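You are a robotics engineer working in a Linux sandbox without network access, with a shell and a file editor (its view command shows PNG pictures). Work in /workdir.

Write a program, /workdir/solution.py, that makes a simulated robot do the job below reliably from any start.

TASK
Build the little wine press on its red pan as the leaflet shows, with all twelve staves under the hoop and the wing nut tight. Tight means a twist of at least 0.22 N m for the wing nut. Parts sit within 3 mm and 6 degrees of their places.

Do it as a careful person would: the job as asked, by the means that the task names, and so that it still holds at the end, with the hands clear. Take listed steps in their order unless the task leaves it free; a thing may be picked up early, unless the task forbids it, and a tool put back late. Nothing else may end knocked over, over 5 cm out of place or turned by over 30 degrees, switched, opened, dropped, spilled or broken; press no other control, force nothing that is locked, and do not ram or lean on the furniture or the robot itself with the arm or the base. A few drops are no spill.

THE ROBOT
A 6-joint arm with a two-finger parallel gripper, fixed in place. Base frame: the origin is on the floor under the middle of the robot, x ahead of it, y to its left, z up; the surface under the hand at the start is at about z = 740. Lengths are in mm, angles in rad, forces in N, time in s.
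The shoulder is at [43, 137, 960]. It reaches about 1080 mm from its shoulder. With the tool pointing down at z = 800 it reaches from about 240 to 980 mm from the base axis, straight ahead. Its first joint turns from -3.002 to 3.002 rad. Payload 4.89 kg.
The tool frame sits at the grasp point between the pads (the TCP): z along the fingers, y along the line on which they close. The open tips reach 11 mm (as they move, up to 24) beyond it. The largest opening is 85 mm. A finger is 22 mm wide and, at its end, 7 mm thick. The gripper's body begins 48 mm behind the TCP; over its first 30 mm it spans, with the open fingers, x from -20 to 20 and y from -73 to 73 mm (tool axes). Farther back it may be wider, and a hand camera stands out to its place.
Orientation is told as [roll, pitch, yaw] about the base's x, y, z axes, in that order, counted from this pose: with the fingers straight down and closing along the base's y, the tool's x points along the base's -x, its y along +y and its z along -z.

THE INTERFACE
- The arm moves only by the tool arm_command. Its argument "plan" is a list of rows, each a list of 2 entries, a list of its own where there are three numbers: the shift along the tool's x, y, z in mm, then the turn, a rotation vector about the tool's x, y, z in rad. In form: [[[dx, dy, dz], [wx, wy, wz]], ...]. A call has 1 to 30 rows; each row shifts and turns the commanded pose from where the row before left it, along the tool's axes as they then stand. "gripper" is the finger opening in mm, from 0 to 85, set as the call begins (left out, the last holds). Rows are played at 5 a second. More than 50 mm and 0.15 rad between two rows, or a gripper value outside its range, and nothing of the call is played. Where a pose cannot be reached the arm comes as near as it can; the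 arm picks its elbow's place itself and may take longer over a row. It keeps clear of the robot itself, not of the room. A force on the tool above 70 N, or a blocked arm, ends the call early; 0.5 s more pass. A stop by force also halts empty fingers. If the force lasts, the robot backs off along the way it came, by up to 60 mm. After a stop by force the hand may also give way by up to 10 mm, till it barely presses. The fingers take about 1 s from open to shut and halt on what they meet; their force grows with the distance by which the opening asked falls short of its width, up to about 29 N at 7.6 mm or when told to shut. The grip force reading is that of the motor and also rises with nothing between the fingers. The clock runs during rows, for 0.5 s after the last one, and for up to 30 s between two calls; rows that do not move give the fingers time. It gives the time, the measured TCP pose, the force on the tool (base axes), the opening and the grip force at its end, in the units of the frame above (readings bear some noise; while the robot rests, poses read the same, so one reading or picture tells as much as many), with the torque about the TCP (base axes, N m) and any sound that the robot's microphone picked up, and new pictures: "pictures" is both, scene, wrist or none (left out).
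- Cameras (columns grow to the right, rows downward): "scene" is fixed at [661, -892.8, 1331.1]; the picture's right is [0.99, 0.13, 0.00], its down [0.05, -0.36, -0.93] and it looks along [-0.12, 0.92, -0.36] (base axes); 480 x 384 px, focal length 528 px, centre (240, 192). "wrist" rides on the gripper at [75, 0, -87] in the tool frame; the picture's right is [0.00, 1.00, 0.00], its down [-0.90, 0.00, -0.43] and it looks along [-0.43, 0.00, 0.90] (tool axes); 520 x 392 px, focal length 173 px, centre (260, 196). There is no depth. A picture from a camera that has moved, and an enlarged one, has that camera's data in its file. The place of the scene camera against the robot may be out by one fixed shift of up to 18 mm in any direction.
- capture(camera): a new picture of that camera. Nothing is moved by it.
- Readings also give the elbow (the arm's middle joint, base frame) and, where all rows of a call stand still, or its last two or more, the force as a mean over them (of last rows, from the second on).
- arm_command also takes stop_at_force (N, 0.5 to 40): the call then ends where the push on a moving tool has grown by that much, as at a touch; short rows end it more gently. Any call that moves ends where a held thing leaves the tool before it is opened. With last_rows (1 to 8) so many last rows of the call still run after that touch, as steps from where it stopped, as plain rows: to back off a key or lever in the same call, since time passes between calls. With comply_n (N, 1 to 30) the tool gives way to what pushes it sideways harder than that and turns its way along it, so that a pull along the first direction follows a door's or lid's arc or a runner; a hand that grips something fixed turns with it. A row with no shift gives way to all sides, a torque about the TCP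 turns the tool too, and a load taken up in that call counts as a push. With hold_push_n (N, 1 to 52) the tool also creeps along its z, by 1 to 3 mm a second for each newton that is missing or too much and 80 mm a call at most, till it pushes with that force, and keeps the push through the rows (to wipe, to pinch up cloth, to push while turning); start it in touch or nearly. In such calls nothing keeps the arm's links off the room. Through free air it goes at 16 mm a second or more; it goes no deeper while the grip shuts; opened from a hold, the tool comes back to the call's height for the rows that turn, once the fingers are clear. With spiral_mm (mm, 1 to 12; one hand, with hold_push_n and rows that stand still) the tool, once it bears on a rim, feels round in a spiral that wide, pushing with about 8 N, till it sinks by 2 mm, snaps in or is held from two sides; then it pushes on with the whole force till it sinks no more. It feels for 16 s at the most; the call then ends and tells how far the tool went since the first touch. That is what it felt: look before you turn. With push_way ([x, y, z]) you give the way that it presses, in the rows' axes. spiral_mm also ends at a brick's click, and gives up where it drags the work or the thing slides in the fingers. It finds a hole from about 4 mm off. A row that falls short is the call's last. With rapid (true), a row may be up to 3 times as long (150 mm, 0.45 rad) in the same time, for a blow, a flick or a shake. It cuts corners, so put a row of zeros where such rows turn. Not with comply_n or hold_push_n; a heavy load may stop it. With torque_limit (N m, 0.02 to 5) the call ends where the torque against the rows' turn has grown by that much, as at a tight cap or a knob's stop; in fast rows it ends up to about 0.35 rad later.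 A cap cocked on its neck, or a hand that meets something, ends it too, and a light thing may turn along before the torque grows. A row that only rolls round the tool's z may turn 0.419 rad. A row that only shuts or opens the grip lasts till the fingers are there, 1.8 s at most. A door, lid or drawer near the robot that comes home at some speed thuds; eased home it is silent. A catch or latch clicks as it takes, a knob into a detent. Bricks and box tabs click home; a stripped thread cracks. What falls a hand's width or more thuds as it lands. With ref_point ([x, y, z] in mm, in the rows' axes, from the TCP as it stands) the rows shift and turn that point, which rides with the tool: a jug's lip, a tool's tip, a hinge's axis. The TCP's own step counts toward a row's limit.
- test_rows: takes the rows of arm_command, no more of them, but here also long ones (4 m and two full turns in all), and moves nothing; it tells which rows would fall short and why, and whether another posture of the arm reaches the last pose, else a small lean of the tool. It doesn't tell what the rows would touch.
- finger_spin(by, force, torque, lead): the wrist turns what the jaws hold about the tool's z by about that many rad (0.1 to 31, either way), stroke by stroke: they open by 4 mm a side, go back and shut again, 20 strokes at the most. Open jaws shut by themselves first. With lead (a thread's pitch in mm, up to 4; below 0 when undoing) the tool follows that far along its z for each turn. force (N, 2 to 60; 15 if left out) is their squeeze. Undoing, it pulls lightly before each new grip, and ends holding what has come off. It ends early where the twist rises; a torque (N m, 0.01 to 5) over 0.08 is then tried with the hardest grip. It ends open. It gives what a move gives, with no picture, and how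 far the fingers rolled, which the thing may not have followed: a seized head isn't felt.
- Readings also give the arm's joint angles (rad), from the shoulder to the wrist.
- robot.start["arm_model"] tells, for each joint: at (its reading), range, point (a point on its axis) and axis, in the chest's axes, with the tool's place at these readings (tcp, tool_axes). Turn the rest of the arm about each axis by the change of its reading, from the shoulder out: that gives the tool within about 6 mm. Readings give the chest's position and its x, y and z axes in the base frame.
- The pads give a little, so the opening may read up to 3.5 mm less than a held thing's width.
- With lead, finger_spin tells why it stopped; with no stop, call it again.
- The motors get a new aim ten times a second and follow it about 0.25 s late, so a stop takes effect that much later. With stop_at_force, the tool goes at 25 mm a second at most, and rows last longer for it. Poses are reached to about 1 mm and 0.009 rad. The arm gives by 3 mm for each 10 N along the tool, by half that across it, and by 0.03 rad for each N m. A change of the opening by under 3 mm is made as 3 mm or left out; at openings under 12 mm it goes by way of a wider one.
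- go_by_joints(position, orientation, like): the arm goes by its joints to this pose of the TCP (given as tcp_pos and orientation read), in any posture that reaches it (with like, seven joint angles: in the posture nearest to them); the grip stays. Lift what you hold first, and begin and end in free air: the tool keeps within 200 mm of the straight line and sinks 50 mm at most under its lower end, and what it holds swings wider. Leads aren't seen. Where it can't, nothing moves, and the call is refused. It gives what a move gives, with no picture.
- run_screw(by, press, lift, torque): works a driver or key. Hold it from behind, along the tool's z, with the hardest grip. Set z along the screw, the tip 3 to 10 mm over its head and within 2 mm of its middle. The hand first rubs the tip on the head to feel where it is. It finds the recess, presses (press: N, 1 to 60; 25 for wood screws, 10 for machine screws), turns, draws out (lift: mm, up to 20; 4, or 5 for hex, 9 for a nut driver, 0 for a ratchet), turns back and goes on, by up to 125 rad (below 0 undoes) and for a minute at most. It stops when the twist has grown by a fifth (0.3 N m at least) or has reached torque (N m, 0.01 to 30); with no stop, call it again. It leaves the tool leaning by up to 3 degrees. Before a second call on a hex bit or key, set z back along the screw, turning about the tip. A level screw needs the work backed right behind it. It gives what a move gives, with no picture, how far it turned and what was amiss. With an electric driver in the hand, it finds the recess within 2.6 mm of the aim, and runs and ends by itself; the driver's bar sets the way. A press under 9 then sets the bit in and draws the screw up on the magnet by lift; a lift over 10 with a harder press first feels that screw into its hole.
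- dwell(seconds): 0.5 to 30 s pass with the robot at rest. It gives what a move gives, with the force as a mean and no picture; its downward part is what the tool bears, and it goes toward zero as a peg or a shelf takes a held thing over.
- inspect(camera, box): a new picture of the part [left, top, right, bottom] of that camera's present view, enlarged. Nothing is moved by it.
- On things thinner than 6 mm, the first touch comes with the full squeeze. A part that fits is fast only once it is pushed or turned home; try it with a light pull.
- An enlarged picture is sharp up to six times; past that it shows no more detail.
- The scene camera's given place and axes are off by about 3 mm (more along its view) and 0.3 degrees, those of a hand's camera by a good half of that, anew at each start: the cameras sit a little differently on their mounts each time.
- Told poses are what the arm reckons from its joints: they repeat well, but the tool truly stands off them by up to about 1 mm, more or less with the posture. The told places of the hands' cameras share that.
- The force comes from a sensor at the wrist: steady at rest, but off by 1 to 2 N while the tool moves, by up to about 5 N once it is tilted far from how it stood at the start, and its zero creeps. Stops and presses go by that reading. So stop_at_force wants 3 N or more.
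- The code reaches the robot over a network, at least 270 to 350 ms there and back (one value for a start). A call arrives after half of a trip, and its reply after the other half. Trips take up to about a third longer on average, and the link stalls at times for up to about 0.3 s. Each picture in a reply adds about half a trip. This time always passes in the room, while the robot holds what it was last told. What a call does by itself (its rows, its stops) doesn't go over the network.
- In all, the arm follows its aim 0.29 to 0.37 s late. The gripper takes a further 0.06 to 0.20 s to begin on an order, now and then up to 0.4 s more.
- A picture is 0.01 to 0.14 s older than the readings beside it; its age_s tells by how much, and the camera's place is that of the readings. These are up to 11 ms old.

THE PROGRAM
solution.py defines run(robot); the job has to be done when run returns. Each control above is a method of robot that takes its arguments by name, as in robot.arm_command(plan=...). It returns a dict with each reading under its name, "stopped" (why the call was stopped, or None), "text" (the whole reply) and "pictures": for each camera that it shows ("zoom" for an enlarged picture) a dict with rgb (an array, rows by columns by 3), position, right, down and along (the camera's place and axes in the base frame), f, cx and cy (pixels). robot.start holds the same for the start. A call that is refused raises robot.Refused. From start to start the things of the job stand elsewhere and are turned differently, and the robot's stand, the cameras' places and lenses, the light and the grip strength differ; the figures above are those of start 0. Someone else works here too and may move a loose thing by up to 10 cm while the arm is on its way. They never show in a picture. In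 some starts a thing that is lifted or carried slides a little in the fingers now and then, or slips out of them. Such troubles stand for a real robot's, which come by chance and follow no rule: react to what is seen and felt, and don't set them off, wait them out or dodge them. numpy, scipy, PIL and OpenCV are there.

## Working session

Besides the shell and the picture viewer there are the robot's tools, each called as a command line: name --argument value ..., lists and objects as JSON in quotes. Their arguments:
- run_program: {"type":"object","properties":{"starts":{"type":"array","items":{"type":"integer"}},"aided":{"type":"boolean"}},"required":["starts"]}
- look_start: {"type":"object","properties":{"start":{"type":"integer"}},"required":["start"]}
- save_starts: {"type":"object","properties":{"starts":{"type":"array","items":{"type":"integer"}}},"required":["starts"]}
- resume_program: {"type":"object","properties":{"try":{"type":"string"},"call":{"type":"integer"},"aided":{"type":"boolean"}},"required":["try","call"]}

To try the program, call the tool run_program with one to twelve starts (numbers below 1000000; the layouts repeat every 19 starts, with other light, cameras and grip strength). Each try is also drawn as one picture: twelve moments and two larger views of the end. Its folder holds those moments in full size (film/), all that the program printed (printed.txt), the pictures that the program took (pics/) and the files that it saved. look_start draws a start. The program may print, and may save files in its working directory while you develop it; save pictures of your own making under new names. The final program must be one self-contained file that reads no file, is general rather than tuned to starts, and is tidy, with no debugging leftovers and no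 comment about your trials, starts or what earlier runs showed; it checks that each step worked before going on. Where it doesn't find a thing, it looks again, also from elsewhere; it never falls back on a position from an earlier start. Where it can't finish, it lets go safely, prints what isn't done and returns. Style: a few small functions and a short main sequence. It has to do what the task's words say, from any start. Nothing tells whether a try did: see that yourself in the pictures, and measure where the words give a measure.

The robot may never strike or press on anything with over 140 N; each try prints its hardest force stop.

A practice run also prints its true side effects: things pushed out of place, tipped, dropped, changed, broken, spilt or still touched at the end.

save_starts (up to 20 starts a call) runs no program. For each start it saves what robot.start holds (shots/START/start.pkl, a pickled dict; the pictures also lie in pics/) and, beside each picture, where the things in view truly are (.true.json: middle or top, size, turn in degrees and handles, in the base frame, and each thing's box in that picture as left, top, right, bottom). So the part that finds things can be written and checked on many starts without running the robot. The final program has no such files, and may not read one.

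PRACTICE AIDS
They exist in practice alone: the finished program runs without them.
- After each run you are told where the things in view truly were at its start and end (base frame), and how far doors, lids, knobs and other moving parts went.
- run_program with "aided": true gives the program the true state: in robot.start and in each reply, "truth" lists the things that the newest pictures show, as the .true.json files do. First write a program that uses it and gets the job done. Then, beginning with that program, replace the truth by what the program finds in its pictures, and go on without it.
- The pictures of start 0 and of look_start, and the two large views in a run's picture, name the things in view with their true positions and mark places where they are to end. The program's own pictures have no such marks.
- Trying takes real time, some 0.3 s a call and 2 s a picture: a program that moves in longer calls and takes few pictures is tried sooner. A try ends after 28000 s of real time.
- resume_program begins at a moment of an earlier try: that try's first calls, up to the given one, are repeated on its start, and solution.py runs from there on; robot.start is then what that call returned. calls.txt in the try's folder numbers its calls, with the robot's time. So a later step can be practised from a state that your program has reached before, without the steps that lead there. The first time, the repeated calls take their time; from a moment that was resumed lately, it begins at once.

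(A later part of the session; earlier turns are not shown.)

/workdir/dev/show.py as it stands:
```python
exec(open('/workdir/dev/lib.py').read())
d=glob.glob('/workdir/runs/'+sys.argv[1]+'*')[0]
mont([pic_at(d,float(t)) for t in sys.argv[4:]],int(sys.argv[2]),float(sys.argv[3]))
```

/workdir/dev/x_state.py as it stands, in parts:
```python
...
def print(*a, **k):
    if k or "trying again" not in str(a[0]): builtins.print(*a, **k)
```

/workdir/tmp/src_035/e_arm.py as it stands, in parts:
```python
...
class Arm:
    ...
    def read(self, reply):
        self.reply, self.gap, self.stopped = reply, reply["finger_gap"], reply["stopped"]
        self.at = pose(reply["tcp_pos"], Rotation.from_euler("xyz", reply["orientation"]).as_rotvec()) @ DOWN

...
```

```bash
cd /workdir; cat src/g_bench.py src/h_plan.py
```

```text
# ---------------------------------------------------------------- what stands on the table

class Thing:
    """A part, where it is, and the share of its edges that were seen there.

    `cramped` tells that the fingers lacked room round it; `failed` are poses of the tool that did not get hold of it.
    """

    def __init__(self, kind, T, share=1.0):
        self.kind, self.T, self.share, self.cramped, self.failed = kind, T, share, False, []

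    @property
    def middle(self):
        return apply(self.T, self.kind.shape.middle)

    @property
    def points(self):
        return apply(self.T, self.kind.shape.points)


class Bench:
    """The pan, the boards and sockets that the parts come on, the loose parts, and those that are in place.

    `mirages` are places where a part seemed to be, but a closer look showed none.
    """

    def __init__(self, pan):
        self.pan, self.table, self.wood = pan, pan[2, 3], None
        self.boards, self.sockets, self.loose, self.built, self.mirages = [], [], [], [], []

    def bodies(self, *without):
        """Shape and pose of everything that stands on the table or its boards."""
        things = [(thing.kind.shape, thing.T) for thing in self.loose + self.built if thing not in without]
        return things + [(PAN_BODY, self.pan)] + [(SOCKET, T) for T in self.sockets]

    def on_pan(self, point):
        return norm((point - self.pan[:3, 3])[:2]) < 100

    def move_pan(self, pan):
        for thing in self.built:
            thing.T = pan @ inv(self.pan) @ thing.T
        self.pan = pan

    def leeway(self, thing):
        """How far a part may be from where it is thought to be: a stave in its socket has little play."""
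        return RACKED if any(norm(T[:3, 3] - thing.middle) < 6 for T in self.sockets) else SETTLED

    def lying_flat(self, thing):
        """The poses near to that of the part in which it would lie flat on the table or a board."""
        for rest in thing.kind.rests:
            up = max((thing.T[:3, :3] @ (rest @ twin)[2, :3] for twin in thing.kind.twins), key=lambda way: way[2])
            T = pose(thing.middle, turn_onto(up, UP)) @ pose(-thing.middle) @ thing.T
            for ground in (self.table, self.table + BOARD_THICKNESS):
                rise = ground - apply(T, thing.kind.shape.points)[:, 2].min()
                if up[2] > 0.8 and abs(rise) < 5:
                    yield moved(T, rise * UP)

    def locate(self, thing, views, reach):
        """The part's pose by these pictures, and the share of it that the last one shows.

        On even ground it is taken to lie flat unless they clearly tell otherwise. It never reaches into the ground.
        """
        shape, blockers = thing.kind.shape, self.bodies(thing)
        spread = np.minimum(self.leeway(thing), SETTLED if len(views) > 1 else ONE_VIEW)
        level = [fit(shape, T, views, blockers, np.minimum(spread, ON_GROUND), reach, 40) for T in self.lying_flat(thing)]
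        free = [fit(shape, T, views, blockers, spread, reach, 60) for T, _ in [(thing.T, 0), *level]]
        favour = 0.18 if np.ptp(Relief(self, thing).heights(thing.points, 2)) < 1 else 0.04
        T = max(free + [(T, share + favour) for T, share in level], key=lambda item: item[1])[0]
        depths = self.table + np.array([0, BOARD_THICKNESS]) - apply(T, shape.points)[:, 2].min()
        return moved(T, max(0, depths[int(depths[1] < 4)]) * UP), fit(shape, T, views[-1:], blockers, NEARLY, 2)[1]

    def is_plausible(self, thing, views, without=None):
        """Whether the part has its colour there, and takes up no room that another thing has."""
        shape = thing.kind.shape
        core = apply(thing.T, shape.points - 2 * unit(shape.first + shape.second))
        for other, T in self.bodies(without):
            apart = norm(thing.middle - apply(T, other.middle))
            if other is shape and apart < 15 or apart < 200 and other.holds(apply(inv(T), core)).mean() > 0.3:
                return False
        return thing.kind.tint(*(colour_of(shape, thing.T, views, self.bodies(without)) + 1) / self.wood)

    def merit(self, thing):
        """How much a sighting counts: less far from the boards, and less where one proved false before."""
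        aside = min(norm(np.maximum(np.abs(apply(inv(T), thing.middle)) - BOARD.high, 0)[:2]) for T in self.boards)
        return thing.share - min(0.2, aside / 1000) - 0.15 * sum(norm(thing.middle - point) < 20 for point in self.mirages)

    def search(self, edges, kind, rests, count):
        """The likeliest places of a part on the table or a board, `count` for each way that it may lie."""
        relief, found = Relief(self), []

        def is_possible(thing):
            stands = relief.room(thing.points, 3) < 8 and thing.points[:, 2].min() > self.table - 8
            return stands and self.is_plausible(thing, edges.views)

        for rest in rests:
            peaks = edges.search(kind.shape, kind.lying((self.table, self.table + BOARD_THICKNESS), rest), 12 * count)
            for thing in itertools.islice(filter(is_possible, (Thing(kind, T) for _, T in peaks)), count):
                found.append(Thing(kind, *fit(kind.shape, thing.T, edges.views, self.bodies(), SETTLED, 9)))
        return list(filter(is_possible, found))

    def likely_poses(self, thing, views, middle):
        """How the part may lie near a point, the likeliest first, by pictures from all round."""
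        kind, blockers = thing.kind, self.bodies(thing)
        found = [(score, T, 0) for score, T in EdgeCloud(views, middle, Relief(self, thing)).search(kind.shape, kind.tumbled(), 25)]
        for count, trials in ((25, 24), (6, 120)):
            found = [(score, *fit(kind.shape, T, views, blockers, SETTLED, 8, trials)) for score, T, _ in found[:count]]
            found = [item for item in found if self.is_plausible(Thing(kind, item[1]), views, thing)]
            found.sort(key=lambda item: -item[0] - item[2])
        note("candidates", [(round(float(a), 2), round(float(b), 2), apply(T, kind.shape.middle).round().tolist(), round(np.degrees(angle(T[:3, 2], UP)))) for a, T, b in found[:3]])  #D
        return [T for _, T, share in found if share > 0.42]

    def find_boards(self, views):
        """Notes the board with the staves' sockets, and the other one."""
        edges = EdgeMap(views, self.pan[:2, 3] - 650, self.pan[:2, 3] + 650, 4)
        peaks = edges.search(BOARD, [flat(0, 0, self.table, yaw) for yaw in np.arange(0, np.pi, 0.03)], 12)
        fits = [(score, *fit(BOARD, T, views, (), LEVEL, 8)) for score, T in peaks]
        boards = [T for _, T, _ in sorted(fits, key=lambda item: -item[0] - item[2]) if norm((T - self.pan)[:2, 3]) > 180]
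        racks = [fit(RACK, T, views, (), LEVEL, 8) for T in both(boards, spins(2)) + self.boards[:1]]
        rack = max(racks, key=lambda item: item[1])[0]
        self.boards = [rack] + [T for T in boards if norm(T[:3, 3] - rack[:3, 3]) > 260][:1]
        self.sockets = [rack @ pose((x, y, 52.5)) for x, y in RACK_PLACES]
        note("boards", [T[:2, 3].round().tolist() for T in self.boards], np.sort([r[1] for r in racks])[-3:].round(2))  #D

    def find_kind(self, edges, kind, count):
        """Notes the likeliest sightings of this many parts of a kind. Where one is poor, it searches more widely."""
        known = self.loose
        for rests, effort in ((kind.rests if kind is NUT else kind.rests[:1], 3 + 3 * count), (kind.rests, 40)):
            self.loose = list(known)
            found = sorted(self.search(edges, kind, rests, effort), key=self.merit, reverse=True)
            self.loose += itertools.islice((thing for thing in found if self.is_plausible(thing, edges.views)), count)
            note(kind.name, [round(float(self.merit(t)), 2) for t in found if t in self.loose or self.is_plausible(t, edges.views)][:count + 1])  #D
            if sum(self.merit(thing) > 0.58 for thing in self.loose[len(known):]) == count:
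                return

    def find_parts(self, views):
        """Notes all the parts that are not yet built in."""
        racked = [Thing(STAVE, T) for T in self.sockets]
        self.loose = [thing for thing in self.loose if self.on_pan(thing.middle)] + racked
        shares = [fit(STAVE.shape, thing.T, views, self.bodies(thing), RACKED, 3)[1] for thing in racked]
        note("racked", np.round(np.sort(shares), 2).tolist())  #D
        for thing, share in zip(racked, shares):
            if share < 0.38:
                self.loose.remove(thing)
        edges = EdgeMap(views, self.pan[:2, 3] - 650, self.pan[:2, 3] + 650, 2)
        for kind, count in KIT.items():
            count -= sum(thing.kind is kind for thing in self.loose + self.built)
            if count > 0:
                self.find_kind(edges, kind, count)


class Relief:
    """How high things stand over the table, in cells of 1 mm, as they are and grown sideways by some margins."""

    def __init__(self, bench, *without):
        self.low, self.maps = bench.pan[:2, 3] - 800, {0: np.full((1600, 1600), bench.table, np.float32)}
        bodies = bench.bodies(*without) + [(BOARD, T) for T in bench.boards]
        solids = [(apply(T, np.vstack([s.low, s.high])), s, T) for shape, T in bodies for s in shape.solids]
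        for corners, solid, T in sorted(solids, key=lambda item: item[0][:, 2].max()):
            outlines = [cv2.convexHull(self.cells(corners))]
            if solid.bore > 20:
                outlines.append(self.cells(apply(T, at_height(circle(solid.bore), 0))))
            cv2.fillPoly(self.maps[0], outlines, float(corners[:, 2].max()))

    def cells(self, points):
        return np.int32(np.clip(np.round(points[:, :2] - self.low), 0, 1599))

    def heights(self, points, margin):
        if margin not in self.maps:
            self.maps[margin] = cv2.dilate(self.maps[0], np.ones((2 * margin + 1,) * 2, np.uint8))
        x, y = self.cells(points).T
        return self.maps[margin][y, x]

    def room(self, points, margin):
        """How far the points could sink before one comes within the margin of something."""
        return np.min(points[:, 2] - self.heights(points, margin))

    def free_spots(self):
        """Two places on the boards, far apart, that are well clear of everything and rather near to the pan."""
        free = np.abs(self.maps[0] - self.maps[0].min() - BOARD_THICKNESS) < 1
        rows, columns = np.indices(free.shape)
        score = np.minimum(cv2.distanceTransform(np.uint8(free), cv2.DIST_L2, 5), 85) - 0.02 * np.hypot(rows - 800, columns - 800)
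        for _ in range(2):
            cell = np.unravel_index(np.argmax(score), score.shape)
            score[np.hypot(rows - cell[0], columns - cell[1]) < 300] = -np.inf
            yield np.r_[self.low + cell[::-1], self.maps[0][cell]]


# ---------------------------------------------------------------- choosing grips

SLACK = 5.0
BALL = 70 * unit(np.array([p for p in itertools.product((-2, -1, 0, 1, 2), repeat=3) if p[2] <= 0 and 2 in np.abs(p)], float))


@functools.lru_cache(None)
def hand_points(*gaps):
    """Points over the hand's surface at these openings; all but the fingertips keep some room round them."""
    points = []
    for gap in gaps:
        for x0, x1, y0, y1, z0, z1 in hand_boxes(gap):
            room, step = (0, 4) if z1 > fingertip(gap) - 10 else (3, 9)
            axes = [np.linspace(a - room, b + room, int((b - a) / step) + 2) for a, b in ((x0, x1), (y0, y1), (z0, z1))]
            grid = np.stack(np.meshgrid(*axes), -1).reshape(-1, 3)
            points.append(grid[np.any((grid == grid.min(0)) | (grid == grid.max(0)), 1)])
    return np.vstack(points)


def link_points(reach, T):
    return (reach.links(T)[:, None] + BALL).reshape(-1, 3)


def way_in(T):
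    """The direction nearest to straight down in which open jaws can go over a part."""
    return unit(T[2, 1] * T[:3, 1] - UP)


def pose_cost(reach, relief, T, gaps, bound):
    """How awkward and how cramped a pose of the hand is; infinite where it cannot be taken."""
    cost = 0.5 * angle(T[:3, 2], -UP)
    if cost > min(bound, 0.62) or not (reach.allows(T) and reach.allows(moved(T, 45 * UP))):
        return np.inf
    cost += 0.02 * reach.roll(T) ** 2 + max(0.0, -T[:2, 2] @ unit((T[:3, 3] - reach.shoulder)[:2]) - 0.4)
    points = apply(T, hand_points(*gaps))
    if cost > bound or relief.room(points, 1) < 0.7 or relief.room(link_points(reach, T), 12) < 10:
        return np.inf
    if relief.room(points - 25 * way_in(T), 1) < 0.7:
        return np.inf
    return cost + sum(price for margin, price in ((3, 0.5), (6, 0.2), (12, 0.05)) if relief.room(points, margin) < 0.7)


class Plan:
    """A grip and the opening for it, the part's pose as the grip sees it, and the same where it goes."""

    def __init__(self, cost, grip, gap, start, goal, final):
        self.cost, self.grip, self.gap, self.start, self.goal, self.final = cost, grip, gap, start, goal, final
        self.tool = start @ grip.tool


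def likeness(A, B):
    """How alike two poses of the tool are as grips, from 0 to 1."""
    return np.exp(-norm((A - B)[:3, 3]) / 30 - 2 * norm(np.cross(A[:3, 1], B[:3, 1])) - 2 * angle(A[:3, 2], B[:3, 2]))


def choose(reach, relief, thing, goals, final=True):
    """The best plan for bringing a part to one of the goals, or None."""
    def cheapest(poses, grip, gaps, bound):
        best = (np.inf, None)
        for T in poses:
            tool = T @ grip.tool
            cost = pose_cost(reach, relief, tool, gaps, min(bound, best[0])) + sum(likeness(tool, other) for other in thing.failed)
            best = min(best, (cost, T), key=lambda item: item[0])
        return best

    best, starts, ends = None, both([thing.T], thing.kind.twins), both(goals, thing.kind.twins)
    for (play, price), grip in itertools.product(((2 * SLACK, 0), (SLACK, 0.9)), thing.kind.grips):
        bound, gap = (best.cost if best else 9.0) - grip.cost - price, min(OPEN, grip.width + play)
        first, start = cheapest(starts if bound > 0 else [], grip, (grip.width, gap), bound)
        second, goal = cheapest(ends if first < bound else [], grip, (grip.width, grip.width + SLACK), bound - first)
        if first + second < bound:
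            best = Plan(grip.cost + price + first + second, grip, gap, start, goal, final)
    return best


def choose_drag(reach, relief, thing):
    """A pose of the shut fingertips on top of a part and a shift that draws it out into the open, or None."""
    def crowding(shift, margin):
        return np.mean(relief.heights(points + shift, margin) > points[:, 2].min() + 3)

    def cost(grip):
        return grip.cost + sum(pose_cost(reach, relief, T, (0,), 9.0) for T in (grip.tool, moved(grip.tool, shift)))

    points = thing.points
    shifts = at_height(np.vstack([circle(45, 24), circle(18, 24)]), 0)
    shifts = [s for s in shifts if all(crowding(s * k, 0) < crowding(0, 0) + 0.02 for k in (0.2, 0.4, 0.7, 1))]
    if not shifts:
        return None
    shift = min(shifts, key=lambda s: crowding(s, 12) + crowding(s, 30) + crowding(s, 50))
    top = points[points[:, 2] > points[:, 2].max() - 3]
    spots = [top.mean(0) + share * (top[np.argmax(top @ shift)] - top.mean(0)) for share in (0, 0.4, 0.8)]
    best = min((grip for across in at_height(circle(1, 24), 0)[:12] for grip in grips(spots, UP, across, 0, -1, LEANS)), key=cost)
    return (best.tool, shift) if cost(best) < np.inf else None
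```

```bash
cd /workdir; cat src/i_work.py; cat dev/x_state.py
```

```text
# ---------------------------------------------------------------- handling parts

def say(arm, *items):  #D
    note("%4.0f" % arm.reply["time"], *(np.round(i, 2).tolist() if isinstance(i, (float, np.ndarray, np.floating)) else i for i in items))  #D
def offset(A, B):  #D
    return np.r_[(inv(A) @ B)[:3, 3], np.degrees(turn_of(inv(A) @ B))].round(1).tolist()  #D
SLID = (0.3, 0.3, 3, 0.005, 0.005, 0.005)
SWUNG = (3, 1.5, 4, 0.08, 0.12, 0.02)
SEATED = (2, 2, 0.7, 0.01, 0.01, 0.1)
THREADED = (0.5, 0.5, 2, 0.005, 0.005, 0.3)
NUT_START, NUT_SEAT, PITCH, TWIST = 120.5, 110.0, 1.9, 0.42


class Worker:
    """Finds, takes and sets down parts."""

    def __init__(self, arm, bench):
        self.arm, self.bench = arm, bench
        self.surveys, self.stale = [], True
        self.load = self.held = self.width = None

    def travel(self, goal, **options):
        """Goes over everything on the way to the goal. A part is carried no higher than it has to be."""
        arm, relief = self.arm, Relief(self.bench, self.load)
        body = hand_points(round(arm.gap), round(options.get("gripper", arm.gap)))
        if self.load:
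            body = np.vstack([body, apply(self.held, self.load.kind.shape.points)])
        path = [arm.aim] + arm.reach.between(arm.aim, goal)
        needs, floor = [], self.bench.table + (46 if self.load else 65)
        for T in path:
            points = np.vstack([apply(T, body), link_points(arm.reach, T)])
            room = min(relief.room(points, 25) - 20, points[:, 2].min() - floor)
            needs.append(T[2, 3] - (room if self.load else min(0, room)))
        needs = ndimage.maximum_filter1d(needs, 3)
        heights = np.minimum(np.maximum.accumulate(needs), np.maximum.accumulate(needs[::-1])[::-1])
        path = [arm.reach.tool_pose(np.r_[T[:2, 3], z], T[:3, 2], arm.reach.roll(T)) for T, z in zip(path, heights)]
        if not arm.follow(path + [goal], **options):
            raise Mishap(f"the arm did not get there ({arm.stopped})")

    def rise(self):
        arm = self.arm
        arm.line(arm.reach.tool_pose(np.r_[arm.aim[:2, 3], TABLE + HIGH], arm.aim[:3, 2], arm.reach.roll(arm.aim)), 40)

    def sweep(self):
        """Pictures of the table on both sides of the pan, each time from other places."""
        arm, pan, count, views = self.arm, self.bench.pan, len(self.surveys), []
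        radius, azimuth = norm((pan[:3, 3] - arm.reach.shoulder)[:2]), azimuth_of(arm, pan)
        self.rise()
        for k in range(-4 - (count > 0), 5 + (count > 0)):
            outward = (60, 220)[(k + count) % 2] - 50 * (count // 2 % 3)
            arm.follow(arm.reach.between(arm.aim, around(arm, radius + outward, azimuth + 0.2 * k)))
            views.append(arm.look(window=AHEAD))
        return views

    def take_stock(self):
        """Looks the table over and notes what is on it."""
        bench, views = self.bench, self.sweep()
        share = share_of(PAN, bench.pan, views, [(thing.kind.shape, thing.T) for thing in bench.built])
        say(self.arm, "stock", share)  #D
        if share < 0.35:
            bench.move_pan(find_pan(self.arm))
        ring = apply(bench.pan, at_height(circle(135, 60), 0))
        bench.wood = np.median([c for v in views for c in v.colours(v.project(ring)[0][None])[0][v.shows(ring)]], 0)
        bench.find_boards(views)
        bench.find_parts(views)
        self.surveys.append(views)
        self.stale = False

    def look_at(self, middle, radius, side, roll=0.0):
        """A picture of what lies round a point, with the TCP set off from it by `side` (tool axes)."""
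        reach = self.arm.reach
        T = reach.tool_pose(middle - side[2] * UP, -UP, roll)
        for share in (1, 0.75, 0.5, 0.25, 0):
            goal = reach.tool_pose(middle + T[:3, :3] @ (np.array(side) * (share, share, 1)), T[:3, 2], roll)
            if reach.allows(goal) and angle(goal[:3, 2], T[:3, 2]) < 0.3:
                break
        self.travel(goal, gripper=OPEN)
        return self.arm.look(spread_round(middle, radius))

    def examine(self, thing, roll, views=()):
        """Looks at a part from aside and brings its pose up to date. Gives the picture, or None if it is not there."""
        if angle(self.arm.reach.leaning(thing.middle + 60 * UP, -UP), -UP) > 0.6:
            return None
        view = self.look_at(thing.middle, thing.kind.shape.radius + 15, (-80, 40, -150), roll)
        T, share = self.bench.locate(thing, [*views, view], 6)
        say(self.arm, "seen", thing.kind.name, share, offset(thing.T, T))  #D
        if share < 0.6:
            return None
        thing.T = T
        return view

    def find_again(self, thing):
        """Looks from all round for a part near where it last was. Gives a close picture of it."""
        bench, middle = self.bench, np.r_[thing.middle[:2], self.bench.table]
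        views = [self.look_at(middle, 190, (-20, 220 * side, -300), side * roll) for side in (1, -1) for roll in (-1.2, -0.4, 0.4, 1.2)]
        say(self.arm, "ring")  #D
        bench.mirages.append(thing.middle)
        for thing.T, roll in zip(bench.likely_poses(thing, views, middle), (0.0, 1.5, -1.5)):
            view = self.examine(thing, roll, views)
            if view:
                return view
        bench.loose.remove(thing)
        self.stale = True
        raise Mishap("it is not near where it was")

    def spare_places(self, thing, relief):
        """Lists of places where a part can be set aside: upright, or so that it can be stood up next, or anyhow."""
        bench, kind, spots = self.bench, thing.kind, list(Relief(self.bench).free_spots())
        places = [[moved(T, (x, y, 0)) for T in resting(kind.shape, rest, z, np.radians(range(0, 360, 30)))]
                  for rest in kind.rests for x, y, z in spots]
        upright, lying = places[:len(spots)], places[len(spots):]
        if kind is STAVE:
            upright.insert(0, [T for T in bench.sockets if all(norm(T[:3, 3] - other.middle) > 20 for other in bench.loose)])
        yield from upright
        for group in lying:
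            if choose(self.arm.reach, relief, thing, group):
                yield [T for T in group if any(choose(self.arm.reach, relief, Thing(kind, T), goals) for goals in upright)]
        yield from lying

    def plan_for(self, thing, goals, without=()):
        """A plan that brings the part to one of the goals if it stands upright, or else to a spare place."""
        reach, relief = self.arm.reach, Relief(self.bench, thing, *without)
        upright = max(T[2, 2] for T in both([thing.T], thing.kind.twins)) > 0.8
        spares = (choose(reach, relief, thing, places, final=False) for places in self.spare_places(thing, relief))
        return upright and choose(reach, relief, thing, goals) or next(filter(None, spares), None)

    def approach(self, thing, plan, views):
        """Brings the open fingers over the part and looks at it once more. False if it lies otherwise than planned."""
        arm, thing.T = self.arm, plan.start
        say(arm, "plan", plan.final, plan.cost, "width", plan.grip.width, "tilts", [round(np.degrees(angle(T[:3, 2], -UP))) for T in (plan.tool, plan.goal @ plan.grip.tool)])  #D
        self.travel(moved(plan.tool, -45 * way_in(plan.tool)), gripper=plan.gap)
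        views.append(arm.look(thing.points))
        T, share = self.bench.locate(thing, views, 3)
        say(arm, "last", share, offset(plan.start, T))  #D
        if share < 0.55:
            raise Mishap("it is no longer there")
        thing.T = T
        return angle(T[2, :3], plan.start[2, :3]) < 0.05 and norm((T - plan.start)[:3, 3]) < 3

    def pick(self, thing, goals):
        """Takes the part. Gives the plan for it."""
        plan = self.plan_for(thing, goals)
        views = [self.examine(thing, self.arm.reach.roll(plan.tool) if plan else 0.0) or self.find_again(thing)]
        for last in (False, False, True):
            plan = self.plan_for(thing, goals)
            thing.cramped = not plan
            if not plan:
                raise Mishap("the fingers find no room round it")
            try:
                if self.approach(thing, plan, views) or last:
                    self.grasp(thing, plan.grip)
                    return plan
            except Mishap:
                thing.failed.append(plan.tool)
                raise

    def grasp(self, thing, grip):
        arm, tool = self.arm, thing.T @ grip.tool
        arm.line(moved(tool, -30 * way_in(tool)))
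        arm.line(tool, 8, stop_at_force=8)
        if norm((arm.at - tool)[:3, 3]) > 3:
            say(arm, "touched", offset(tool, arm.at))  #D
            raise Mishap("the fingers met something")
        arm.jaws(0)
        self.load, self.width = thing, grip.width
        self.held = pose((inv(arm.at) @ tool)[:3, 3] * [1, 0, 1]) @ inv(grip.tool)
        say(arm, "grip", arm.gap, offset(tool, arm.at))  #D
        if not (self.holds() and arm.line(moved(tool, 25 * UP), 10, stop_at_force=14)):
            self.let_go()
            raise Mishap("it does not come away in the fingers")

    def holds(self):
        return self.load is not None and -6 < self.arm.gap - self.width < 2.5

    def line_up(self, goal):
        """The tool's pose that brings the held part to the goal, by what one picture shows of both."""
        arm, bench, shape = self.arm, self.bench, self.load.kind.shape
        guide, T = min([(PAN, bench.pan)] + [(SOCKET, T) for T in bench.sockets], key=lambda g: norm((g[1] - goal)[:2, 3]))
        guided = guide is PAN and bench.on_pan(goal[:3, 3]) or norm((T - goal)[:3, 3]) < 1
        view = arm.look(np.vstack([apply(arm.at @ self.held, shape.points), *[apply(T, guide.points)] * int(guided)]))
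        frame = arm.at.copy()
        frame[:3, 0], frame[:3, 2] = np.cross(frame[:3, 1], way_in(frame)), way_in(frame)
        slid = fit(shape, arm.at @ self.held, [view], bench.bodies(self.load), SLID, 5, 60, frame)
        swung = fit(shape, slid[0], [view], bench.bodies(self.load), SWUNG, 12, 60, frame)
        part, share = swung if swung[1] > slid[1] + 0.15 else slid
        say(arm, "held", slid[1], swung[1], "gap", arm.gap, offset(np.eye(4), inv(arm.at) @ part @ inv(self.held)))  #D
        if share < 0.4 or not self.holds():
            raise Mishap("it does not sit in the fingers as it should")
        self.held = inv(arm.at) @ part
        if guided:
            seen, share = fit(guide, T, [view], [(t.kind.shape, t.T) for t in bench.built] + [(shape, part)], NEARLY, 3)
            say(arm, "guide", share, offset(T, seen))  #D
            if share < 0.45:
                self.stale = True
                raise Mishap("its place has moved")
            goal = seen @ inv(T) @ goal
        return goal @ inv(self.held)

    def lower(self, goal):
        """Lowers the held part till it bears at the goal; where it lands on a rim, it feels its way in."""
        arm, bench = self.arm, self.bench
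        lowest = apply(goal, self.load.kind.shape.points)[:, 2].min()
        height = bench.table + (SPINDLE_TOP + 8 if bench.on_pan(goal[:3, 3]) else 45) - lowest
        for _ in range(3):
            self.travel(moved(goal @ inv(self.held), height * UP))
            tool = self.line_up(goal)
            arm.line(moved(tool, height * UP))
            arm.line(moved(tool, -5 * UP), 5, stop_at_force=6)
            say(arm, "down", (arm.at - tool)[:3, 3], arm.reply["ft_force"], bool(arm.stopped))  #D
            for feel in ({}, {"spiral_mm": 3}):
                if (arm.at - tool)[2, 3] > 5:
                    arm.send([arm.aim] * 12, hold_push_n=8, push_way=(-arm.aim[2, :3]).tolist(), **feel)
                    arm.aim = arm.at
                    say(arm, "spiral" if feel else "push", (arm.at - tool)[:3, 3], arm.reply["ft_force"], str(arm.stopped)[:50])  #D
            if (arm.at - tool)[2, 3] < 5:
                return
        raise Mishap("it does not go into its place")

    def let_go(self):
        arm = self.arm
        self.load.T, self.load = arm.at @ self.held, None
        arm.jaws(max(arm.gap, self.width) + SLACK + 1.5)
        arm.line(moved(arm.aim, -45 * way_in(arm.aim)), 10)

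    def free_hand(self):
        """Sets down on a free spot, as it hangs, what the hand still holds after a mishap."""
        arm = self.arm
        if self.load:
            arm.send([arm.aim] * 3)
            if arm.gap > 4:
                points = apply(arm.at @ self.held, self.load.kind.shape.points)
                spot = next(Relief(self.bench, self.load).free_spots())
                tool = moved(arm.at, spot - [*points[:, :2].mean(0), points[:, 2].min()])
                self.travel(arm.reach.tool_pose(tool[:3, 3] + 40 * UP, tool[:3, 2], arm.reach.roll(arm.at)))
                arm.line(moved(arm.aim, -60 * UP), 5, stop_at_force=6)
            self.let_go()

    def is_placed(self, thing, goal):
        """Whether a picture shows the part at the goal."""
        shape, view = thing.kind.shape, self.arm.look(thing.points)
        thing.T, share = fit(shape, moved(goal, (*(thing.T - goal)[:2, 3], 0)), [view], self.bench.bodies(thing), SEATED, 3)
        miss = inv(goal) @ thing.T
        say(self.arm, "lies", share, offset(goal, thing.T))  #D
        turned = norm(turn_of(miss)) > 0.08 and thing.kind in (MOON, BLOCK, STAVE)
        return share > 0.55 and norm(miss[:3, 3]) < 2.3 and not turned

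    def next_part(self, kind):
        """The loose part of this kind that is nearest to the pan, if any has room round it; or else a place to look for one."""
        bench = self.bench
        if not any(thing.kind is kind for thing in bench.loose):
            bench.loose.append(Thing(kind, [bench.pan, *bench.boards][len(self.surveys) % (1 + len(bench.boards))]))
        found = [thing for thing in bench.loose if thing.kind is kind]
        return min(found, key=lambda thing: (thing.cramped, norm(thing.middle - bench.pan[:3, 3])))

    def bring(self, thing, goals):
        """Takes the part to one of the goals, or first to a spare place. True once it is at a goal."""
        plan = self.pick(thing, goals)
        self.lower(plan.goal)
        self.let_go()
        return plan.final and self.is_placed(thing, plan.goal)

    def drag(self, thing, tool, shift):
        """Presses on a part with the shut fingertips and draws it aside."""
        arm = self.arm
        say(arm, "drag", shift, np.degrees(angle(tool[:3, 2], -UP)))  #D
        self.travel(moved(tool, 30 * UP), gripper=0.0)
        arm.line(moved(tool, -6 * UP), 5, stop_at_force=4)
        arm.line(moved(arm.aim, shift), 4, hold_push_n=5, push_way=(-arm.aim[2, :3]).tolist())
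        arm.line(moved(arm.aim, 45 * UP), 10)
        thing.T = moved(thing.T, shift)

    def make_room(self, thing, goals):
        """Sets aside a neighbour that keeps the fingers from the part, or else draws the part out into the open."""
        others = sorted(self.bench.loose, key=lambda other: norm(other.middle - thing.middle))
        for count in range(1, 5):
            if self.plan_for(thing, goals, others[:count]):
                return count > 1 and self.bring(others[count - 1], [])
        way = choose_drag(self.arm.reach, Relief(self.bench, thing), thing)
        return way and self.drag(thing, *way)

    def install(self, kind, places):
        """Brings a part of this kind to one of these places on the pan."""
        bench, thing, mishaps, surveys = self.bench, None, 0, len(self.surveys)
        for _ in range(16):
            if len(self.surveys) > surveys + 5:
                break
            try:
                self.free_hand()
                if self.stale:
                    self.take_stock()
                thing = thing if thing in bench.loose and not thing.cramped else self.next_part(kind)
                if thing.cramped:
                    self.make_room(thing, both([bench.pan], places))
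                if self.bring(thing, both([bench.pan], places)):
                    bench.loose.remove(thing)
                    return bench.built.append(thing)
            except Mishap as mishap:
                print(f"{kind.name}: {mishap}; trying again")
                say(self.arm, "MISHAP", str(mishap))  #D
                dump_state(self)  #D
                mishaps += 1
                self.stale |= mishaps % 4 == 0
        raise Stuck(f"the {kind.name} could not be put in its place")

    def turn_nut(self, nut):
        """Takes the wing nut by its hub, turns it on by up to half a turn and lets go. Gives the twist that it took."""
        arm, roll = self.arm, self.arm.reach.roll
        tool = min(both(both([nut.T], NUT.twins), [HUB_GRIP.tool]), key=lambda T: abs(roll(T) + 1.2))
        if not arm.follow(arm.reach.between(arm.aim, tool), gripper=68.0):
            raise Stuck("the fingers met something beside the wing nut")
        zero = arm.reply["moment"][2]
        arm.jaws(0)
        start, turns = arm.aim, np.linspace(0, min(np.pi, 2.2 - roll(tool)), 30)[1:]
        bears = not arm.follow([start @ flat(0, 0, PITCH * turn / (2 * np.pi), turn) for turn in turns], torque_limit=0.25)
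        say(arm, "turn", roll(tool), roll(arm.at), arm.reply["moment"][2] - zero, arm.reply["ft_force"], arm.gap, bears)  #D
        for _ in range(24 * bears):
            if arm.reply["moment"][2] - zero < TWIST and roll(arm.aim) < 2.85:
                arm.send([arm.aim @ flat(0, 0, 0, 0.05)] * 3)
                say(arm, "more", roll(arm.at), arm.reply["moment"][2] - zero, arm.gap)  #D
        twist, nut.T = arm.reply["moment"][2] - zero, nut.T @ flat(0, 0, 0, roll(tool) - roll(arm.at))
        arm.jaws(68)
        return twist

    def tighten(self):
        """Screws the wing nut down till it is tight on the washer."""
        arm, bench, nut = self.arm, self.bench, self.bench.built[-1]
        self.travel(arm.reach.tool_pose(nut.middle + 60 * UP, -UP, arm.reach.roll(arm.aim)), gripper=68.0)
        for _ in range(24):
            twist = self.turn_nut(nut)
            guess = flat(*bench.pan[:2, 3], nut.T[2, 3] - PITCH / 2, yaw_of(nut.T))
            view = arm.look(nut.points)
            fits = [fit(NUT.shape, guess @ flat(0, 0, 0, lag), [view], bench.bodies(nut), THREADED, 5, 40) for lag in (0, 0.3, 0.6)]
            nut.T, share = max(fits, key=lambda item: item[1])
            say(arm, "nut", share, offset(bench.pan, nut.T), offset(guess, nut.T)[-1])  #D
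            nut.T = flat(*nut.T[:3, 3], yaw_of(nut.T))
            if twist >= TWIST:
                if nut.T[2, 3] - bench.table > NUT_SEAT + 3.5:
                    raise Stuck("the wing nut binds before it is down")
                return print(f"The wing nut is tight, at {twist:.2f} N m.")
        raise Stuck("the wing nut does not become tight")


# ---------------------------------------------------------------- the job

STEPS = ([(MOON, [flat(0, 0, FLOOR, yaw)]) for yaw in (0, np.pi)]
         + [(BLOCK, [flat(x, 0, FLOOR + 36.8)]) for x in (-27.2, 27.2)]
         + [(PLATE, [flat(0, 0, FLOOR + 45.8)])]
         + [(STAVE, [turn @ flat(POCKET_RADIUS, 0, FLOOR + 42.5)]) for turn in spins(12)]
         + [(HOOP, [flat(0, 0, 106)]), (WASHER, [flat(0, 0, 106)]), (NUT, both([flat(0, 0, NUT_START)], spins(12)[:6]))])


def run(robot):
    arm, worker = Arm(robot), None
    to_do = [kind.name for kind, _ in STEPS] + ["tightening the wing nut"]
    try:
        worker = Worker(arm, Bench(find_pan(arm)))
        for kind, places in STEPS:
            save_state(worker)  #D
            worker.install(kind, places)
            to_do.pop(0)
        worker.tighten()
    except (Stuck, Mishap) as trouble:
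        print(f"Stopped: {trouble}. Not done: {', '.join(to_do)}.")
    finally:
        for step in (worker.free_hand, worker.rise) if worker else ():
            with contextlib.suppress(Mishap):
                step()

import pickle
KINDS = {k.name: k for k in (MOON, BLOCK, PLATE, STAVE, HOOP, WASHER, NUT)}
def save_state(w):
    arm, bench = w.arm, w.bench
    pickle.dump((bench.pan, arm.mount, bench.boards, bench.sockets, bench.wood, [(t.kind.name,t.T) for t in bench.loose], [(t.kind.name,t.T) for t in bench.built]), open('state%d.pkl'%len(bench.built),'wb'))
    say(arm, "== step", len(bench.built))
def load_state(robot, data):
    st = pickle.loads(data)
    robot.start["arm_model"] = st[7]; 
    if "wrist" not in robot.start.get("pictures", {}):
        robot.start["pictures"] = robot.capture(camera="wrist")["pictures"]
    for k, v in st[8].items(): robot.start.setdefault(k, v)
    arm = Arm(robot); arm.mount = st[1]
    bench = Bench(st[0]); bench.boards, bench.sockets, bench.wood = st[2], st[3], st[4]
    bench.loose, bench.built = ([Thing(KINDS[n], T) for n, T in l] for l in st[5:7])
    w = Worker(arm, bench); w.stale = False; w.surveys = [[]]
    return arm, bench, w
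def dump_state(w):
    arm, bench = w.arm, w.bench
    pickle.dump((bench.pan, arm.mount, bench.boards, bench.sockets, bench.wood, [(t.kind.name,t.T) for t in bench.loose], [(t.kind.name,t.T) for t in bench.built]), open('state%d.pkl'%(10000+round(arm.reply["time"])),'wb'))
import builtins
def print(*a, **k):
    if k or "trying again" not in str(a[0]): builtins.print(*a, **k)
```

```bash
cd /workdir; ls runs | tail -14; awk '$1>=740 && $1<=990' runs/036_start136/log.txt | cut -c1-200 | head -80
```

```text
035_start130
035_start131
036_start132
036_start133
036_start134
036_start135
036_start136
036_start137
036_start138
036_start139
036_start140
036_start141
036_start142
036_start143
 741 MISHAP the part slipped out of the fingers
 748 seen oak stave 0.07 [2.7, -3.7, -0.0, 0.4, 0.2, 1.9]
 778 ring
 795 seen oak stave 0.84 [0.5, -0.1, 0.1, 0.1, 0.8, 0.4]
 795 plan False 3.66 width 24 tilts [23, 67]
 802 last 0.87 [-3.0, -0.1, -1.2, 0.4, 2.6, 3.7]
 802 plan False 3.75 width 24 tilts [21, 67]
 806 last 0.88 [-0.2, 0.0, 0.0, -0.1, -0.5, -0.8]
 812 grip 23.9 [-0.3, -0.3, -0.9, -0.0, 0.1, 0.1]
 820 held 0.84 0.88 gap 23.9 [1.9, -0.0, 0.7, 0.0, 0.1, -0.0]
 820 guide 0.82 [-1.4, -0.7, -0.5, 0.0, 0.0, -0.0]
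 824 down [0.26, 0.15, 14.39] [-0.1, -1.9, -1.7] True
 827 push [0.36, -0.45, 14.19] [-0.5, -2.5, 8.3] None
 844 spiral [1.86, -2.25, 12.89] [-1.9, -0.3, 3.3] None
 846 held 0.8 0.87 gap 23.9 [-1.0, 0.1, -0.5, -0.1, 0.0, 0.1]
 846 guide 0.8 [-0.9, -0.7, -0.5, 0.0, 0.0, 0.0]
 850 down [0.66, -1.37, 14.26] [-0.4, -2.7, -1.8] True
 853 push [0.26, -1.17, 13.96] [-0.2, -2.3, 8.2] None
 870 spiral [2.06, -2.67, 13.26] [-0.2, 0.2, 3.9] None
 872 held 0.79 0.77 gap 23.9 [-1.1, 0.1, -0.5, -0.1, 0.0, 0.1]
 872 guide 0.84 [-1.1, -0.7, -0.4, -0.0, 0.0, 0.0]
 876 down [0.19, -0.83, 14.09] [0.1, -2.5, -1.2] True
 879 push [-0.21, -1.03, 13.89] [-0.4, -3.9, 7.9] None
 896 spiral [1.79, -2.63, 13.09] [-0.5, 1.2, 2.8] None
 896 MISHAP it does not go into its place
 915 seen oak stave 0.27 [2.0, 0.2, 3.4, 28.4, 1.5, 6.7]
 949 ring
 963 seen oak stave 0.92 [0.0, 0.4, -0.0, -0.2, -0.0, -0.2]
 963 plan False 2.23 width 12 tilts [23, 67]
 970 last 0.84 [-0.2, -0.0, 0.1, 0.0, -0.1, 0.0]
 976 grip 12.0 [0.3, 0.4, -0.1, 0.1, 0.1, -0.1]
 989 held 0.71 0.79 gap 12.0 [-2.1, 0.2, 0.8, -0.1, -0.1, -0.1]
 989 guide 0.74 [0.2, -0.2, -0.0, -0.0, -0.0, -0.0]
```

```bash
cd /workdir; ls runs/036_start142; cat dev/ends.py; grep -n -i "block\|pale" -r runs/036_start142/*.txt | head -20
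```

```text
calls.txt
film
film.png
log.txt
pics
printed.txt
solution.py
state0.pkl
state1.pkl
state10.pkl
state11.pkl
state12.pkl
state13.pkl
state14.pkl
state15.pkl
state16.pkl
state17.pkl
state18.pkl
state19.pkl
state2.pkl
state3.pkl
state4.pkl
state5.pkl
state6.pkl
state7.pkl
state8.pkl
state9.pkl
"last close picture of each try, and the measured end state"
exec(open('/workdir/dev/lib.py').read())
ims=[]
for d in sorted(glob.glob('/workdir/runs/'+sys.argv[1]+'*')):
    m=pics_by_time(d); L=open(d+'/log.txt').read().splitlines()
    lies=[l for l in L if ' lies ' in l]; t=int(lies[-1].split()[0])
    ts=[int(l.split()[0]) for l in L if ' guide ' in l]
    im=cv2.imread(pic_at(d,ts[-1])); cv2.putText(im,d[-3:],(3,30),0,1,(255,0,0),2); ims.append(cv2.resize(im,(390,294),interpolation=cv2.INTER_AREA))
    offs=np.array([eval(l[l.index('['):]) for l in lies]); nut=[l for l in L if ' nut ' in l and 'seen' not in l and 'MISHAP' not in l and l.split()[1]=='nut']
    print(d[-3:],len(lies),'worst shift %.1f'%norm(offs[:,:3]).max(),'worst tilt %.1f'%norm(offs[:,3:5]).max(),'least share',min(float(l.split()[2]) for l in lies),nut[-1][5:60] if nut else '')
n=4; ims+=[ims[0]*0]*(-len(ims)%n)
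cv2.imwrite('/workdir/tmp/a.png',np.vstack([np.hstack(ims[i:i+n]) for i in range(0,len(ims),n)]))
runs/036_start142/log.txt:12:pale block [0.88, 0.79, 0.27]
runs/036_start142/log.txt:31: 175 seen pale block 0.73 [0.3, 0.0, 2.0, 0.1, -0.8, 0.1]
runs/036_start142/log.txt:40: 214 seen pale block 0.92 [-0.0, 0.5, 0.8, 0.3, 2.4, 0.1]
```

```bash
cd /workdir; python3 dev/show.py 036_start136 2 1.3 806 820 846 872
```

```text
(no output)
```

View /workdir/tmp/a.png

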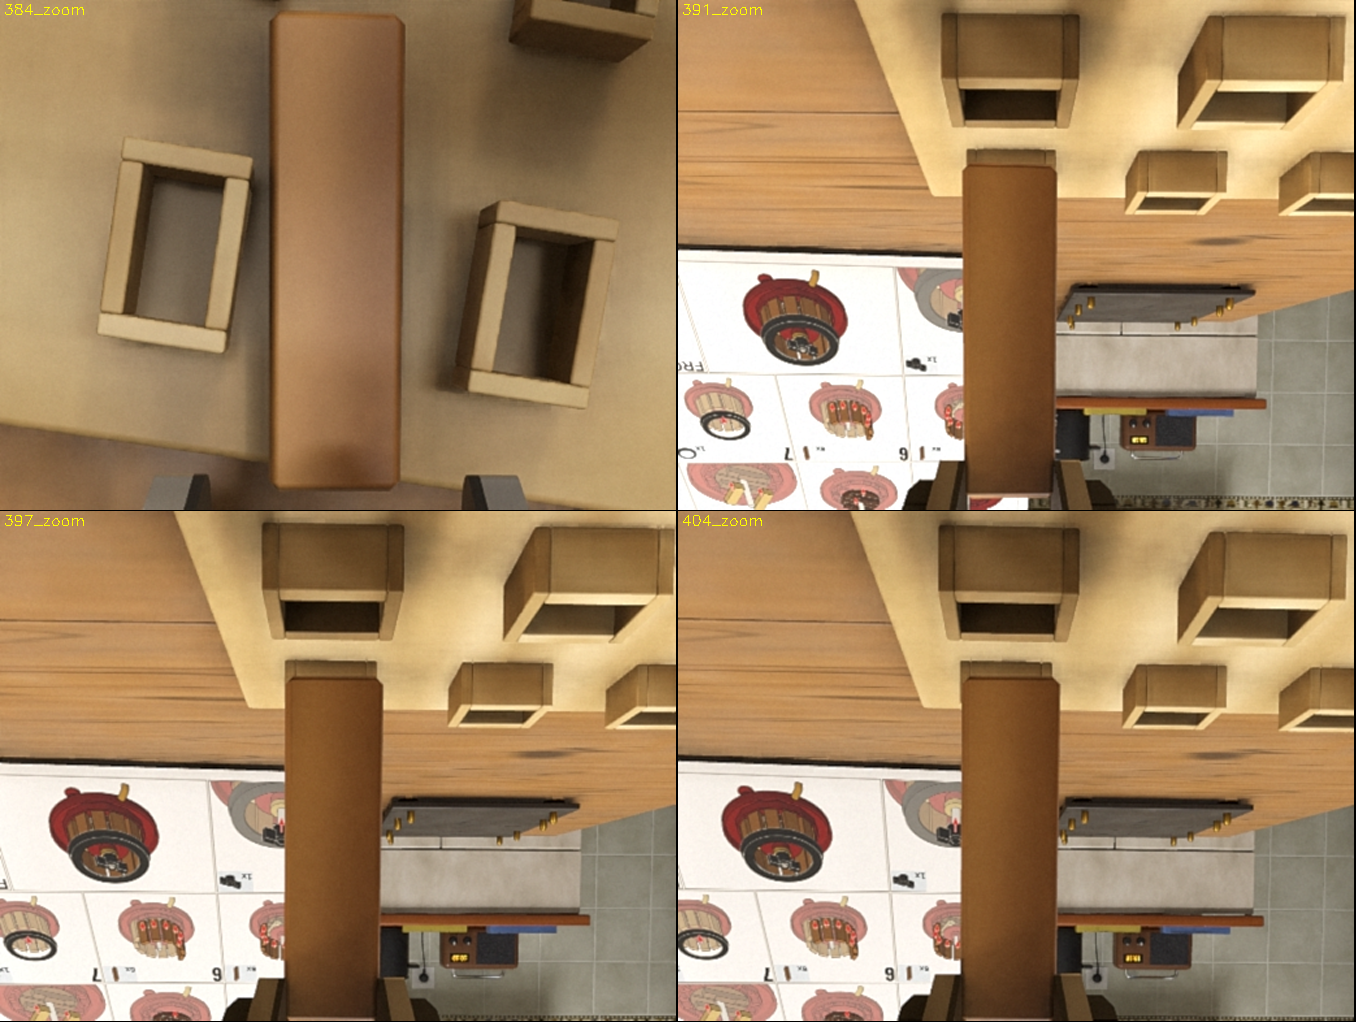

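```bash
cd /workdir; python3 - <<'E'
import glob,re
for d in sorted(glob.glob('runs/03[0-9]_*')):
    try: L=open(d+'/log.txt').read().splitlines()
    except: continue
    seq=[];plan='';kind=''
    def flush():
        global seq
        if sum(s[0]=='down' for s in seq)>1 or any(s[0]=='spiral' for s in seq): print(d[5:],kind,plan,[(a,round(b,1)) for a,b in seq])
        seq=[]
    for l in L:
        w=l.split()
        if len(w)<2: continue
        if w[1]=='seen': k=' '.join(w[2:4])
        if w[1]=='plan': flush(); plan=w[2]+' '+' '.join(w[4:]); kind=k
        if w[1] in('down','push','spiral'): seq.append((w[1][0] if 0 else w[1],eval(l[l.index('['):l.index(']')+1])[2]))
    flush()
E
```

```text
031_start115 half-moon board True width 72 tilts [10, 10] [('down', 5.7), ('push', 5.3), ('spiral', 5.4), ('down', 5.9), ('push', 4.8)]
031_start115 half-moon board True width 72 tilts [20, 10] [('down', 6.7), ('push', 5.8), ('spiral', 1.1)]
031_start115 oak stave True width 12 tilts [0, 0] [('down', 14.8), ('push', 14.4), ('spiral', 0.1)]
031_start116 oak stave True width 12 tilts [0, 0] [('down', 14.3), ('push', 14.2), ('spiral', -0.3)]
031_start116 oak stave True width 12 tilts [0, 0] [('down', 12.8), ('push', 12.6), ('spiral', -1.8)]
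031_start118 oak stave True width 12 tilts [0, 0] [('down', 13.7), ('push', 8.3), ('spiral', -2.3)]
034_start119 oak stave True width 12 tilts [0, 0] [('down', 14.6), ('push', 14.3), ('spiral', 0.0)]
034_start119 oak stave True width 12 tilts [10, 0] [('down', 22.4), ('push', 22.4), ('spiral', 21.2), ('down', 16.1), ('push', 16.0), ('spiral', 15.0), ('down', 13.3), ('push', 13.3), ('spiral', -1.0)]
035_start126 oak stave False width 24 tilts [19, 67] [('down', 15.1), ('push', 15.0), ('spiral', -1.0)]
035_start128 oak stave False width 24 tilts [36, 53] [('down', 16.3), ('push', 16.2), ('spiral', 15.6), ('down', 16.3), ('push', 16.1), ('spiral', 15.9), ('down', 16.5), ('push', 16.3), ('spiral', 15.9)]
035_start130 oak stave True width 12 tilts [0, 0] [('down', 13.8), ('push', 9.5), ('spiral', -2.1)]
035_start130 oak stave False width 12 tilts [30, 60] [('down', 11.5), ('push', 11.3), ('spiral', -3.3)]
035_start130 oak stave False width 12 tilts [60, 45] [('down', 5.0), ('push', 5.0), ('spiral', 3.2)]
035_start131 oak stave True width 12 tilts [0, 0] [('down', 28.5), ('push', 15.4), ('spiral', 13.2), ('down', 11.3), ('push', 10.9), ('spiral', -4.2)]
035_start131 oak stave True width 12 tilts [4, 0] [('down', 13.4), ('push', 13.3), ('spiral', -0.8)]
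035_start131 oak stave True width 12 tilts [1, 0] [('down', 13.5), ('push', 13.4), ('spiral', -1.0)]
035_start131 oak stave True width 12 tilts [4, 0] [('down', 15.7), ('push', 13.8), ('spiral', 13.7), ('down', 14.0), ('push', 13.9), ('spiral', -0.5)]
035_start131 oak stave True width 12 tilts [4, 0] [('down', 14.5), ('push', 13.8), ('spiral', -1.0)]
035_start131 oak stave True width 12 tilts [4, 0] [('down', 13.9), ('push', 13.7), ('spiral', -0.6)]
035_start131 oak stave True width 12 tilts [4, 0] [('down', 16.0), ('push', 13.2), ('spiral', -1.3)]
035_start131 oak stave True width 12 tilts [4, 0] [('down', 17.0), ('push', 13.5), ('spiral', -1.1)]
035_start131 oak stave True width 12 tilts [1, 0] [('down', 17.5), ('push', 13.7), ('spiral', -0.9)]
035_start131 oak stave True width 12 tilts [1, 0] [('down', 14.0), ('push', 14.0), ('spiral', -1.2)]
035_start131 oak stave True width 12 tilts [1, 0] [('down', 13.9), ('push', 13.9), ('spiral', 13.4), ('down', 20.9), ('push', 15.0), ('spiral', 14.3), ('down', 15.0), ('push', 14.9), ('spiral', 13.9)]
035_start131 oak stave True width 12 tilts [0, 0] [('down', 13.8), ('push', 13.7), ('spiral', -0.9)]
035_start131 oak stave True width 12 tilts [4, 0] [('down', 17.3), ('push', 13.6), ('spiral', -1.3)]
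035_start131 oak stave True width 12 tilts [4, 0] [('down', 15.9), ('push', 14.0), ('spiral', -0.5)]
035_start131 oak stave True width 12 tilts [0, 0] [('down', 44.2), ('push', 43.4), ('spiral', 37.1), ('down', 44.3), ('push', 43.4), ('spiral', 27.4), ('down', 26.8), ('push', 26.6), ('spiral', 26.2)]
035_start131 oak stave True width 12 tilts [0, 0] [('down', 27.0), ('push', 27.0), ('spiral', 26.6), ('down', 26.6), ('push', 26.6), ('spiral', 26.2), ('down', 27.4), ('push', 27.4), ('spiral', 26.9)]
035_start131 oak stave True width 12 tilts [0, 0] [('down', 27.1), ('push', 27.1), ('spiral', 26.6), ('down', 27.0), ('push', 26.9), ('spiral', 26.8), ('down', 27.2), ('push', 27.2), ('spiral', 26.7)]
035_start131 oak stave True width 12 tilts [0, 0] [('down', 27.2), ('push', 27.2), ('spiral', 26.6), ('down', 27.3), ('push', 27.3), ('spiral', 27.0), ('down', 26.4), ('push', 26.4), ('spiral', 26.1)]
035_start131 oak stave True width 12 tilts [0, 0] [('down', 27.2), ('push', 27.2), ('spiral', 26.6), ('down', 27.8), ('push', 27.8), ('spiral', 27.3), ('down', 27.5), ('push', 27.4), ('spiral', 27.0)]
035_start131 oak stave True width 12 tilts [0, 0] [('down', 26.6), ('push', 26.6), ('spiral', 26.0), ('down', 27.8), ('push', 27.7), ('spiral', 27.4), ('down', 26.1), ('push', 26.1), ('spiral', 25.4)]
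035_start131 oak stave True width 12 tilts [0, 0] [('down', 27.6), ('push', 27.5), ('spiral', 26.9), ('down', 27.4), ('push', 27.4), ('spiral', 26.7), ('down', 27.4), ('push', 27.3), ('spiral', 26.7)]
035_start131 oak stave True width 12 tilts [0, 0] [('down', 25.9), ('push', 25.9), ('spiral', 25.5), ('down', 25.9), ('push', 25.9), ('spiral', 25.4), ('down', 25.9), ('push', 25.8), ('spiral', 24.8)]
035_start131 oak stave True width 12 tilts [0, 0] [('down', 27.1), ('push', 27.1), ('spiral', 26.4), ('down', 26.9), ('push', 26.8), ('spiral', 26.2), ('down', 26.7), ('push', 26.6), ('spiral', 26.1)]
035_start131 oak stave True width 12 tilts [0, 0] [('down', 26.9), ('push', 26.8), ('spiral', 26.4), ('down', 26.9), ('push', 26.9), ('spiral', 26.4), ('down', 26.8), ('push', 26.8), ('spiral', 26.3)]
035_start131 oak stave True width 12 tilts [0, 0] [('down', 26.9), ('push', 26.8), ('spiral', 26.3), ('down', 26.3), ('push', 26.2), ('spiral', 25.7), ('down', 26.7), ('push', 26.6), ('spiral', 26.1)]
035_start131 oak stave True width 12 tilts [0, 0] [('down', 26.9), ('push', 26.9), ('spiral', 26.3), ('down', 26.7), ('push', 26.7), ('spiral', 26.4), ('down', 27.0), ('push', 27.0), ('spiral', 26.7)]
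035_start131 oak stave True width 12 tilts [0, 0] [('down', 27.5), ('push', 27.4), ('spiral', 26.9), ('down', 27.2), ('push', 27.1), ('spiral', 26.9), ('down', 27.2), ('push', 27.2), ('spiral', 26.9)]
035_start131 oak stave True width 12 tilts [0, 0] [('down', 27.6), ('push', 27.6), ('spiral', 27.0), ('down', 27.4), ('push', 27.4), ('spiral', 26.9), ('down', 28.2), ('push', 28.2), ('spiral', 27.4)]
035_start131 oak stave True width 12 tilts [0, 0] [('down', 26.7), ('push', 26.7), ('spiral', 26.2), ('down', 26.6), ('push', 26.6), ('spiral', 26.1), ('down', 27.7), ('push', 27.7), ('spiral', 27.2)]
035_start131 oak stave True width 12 tilts [0, 0] [('down', 25.5), ('push', 24.2), ('spiral', -0.7)]
035_start131 oak stave True width 12 tilts [0, 0] [('down', 42.5), ('push', 28.9), ('spiral', -1.9)]
036_start134 oak stave True width 12 tilts [0, 0] [('down', 13.9), ('push', 5.2), ('spiral', -1.1)]
036_start136 oak stave False width 24 tilts [21, 67] [('down', 14.4), ('push', 14.2), ('spiral', 12.9), ('down', 14.3), ('push', 14.0), ('spiral', 13.3), ('down', 14.1), ('push', 13.9), ('spiral', 13.1)]
036_start138 oak stave True width 12 tilts [0, 0] [('down', 13.9), ('push', 13.8), ('spiral', -0.4)]
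```

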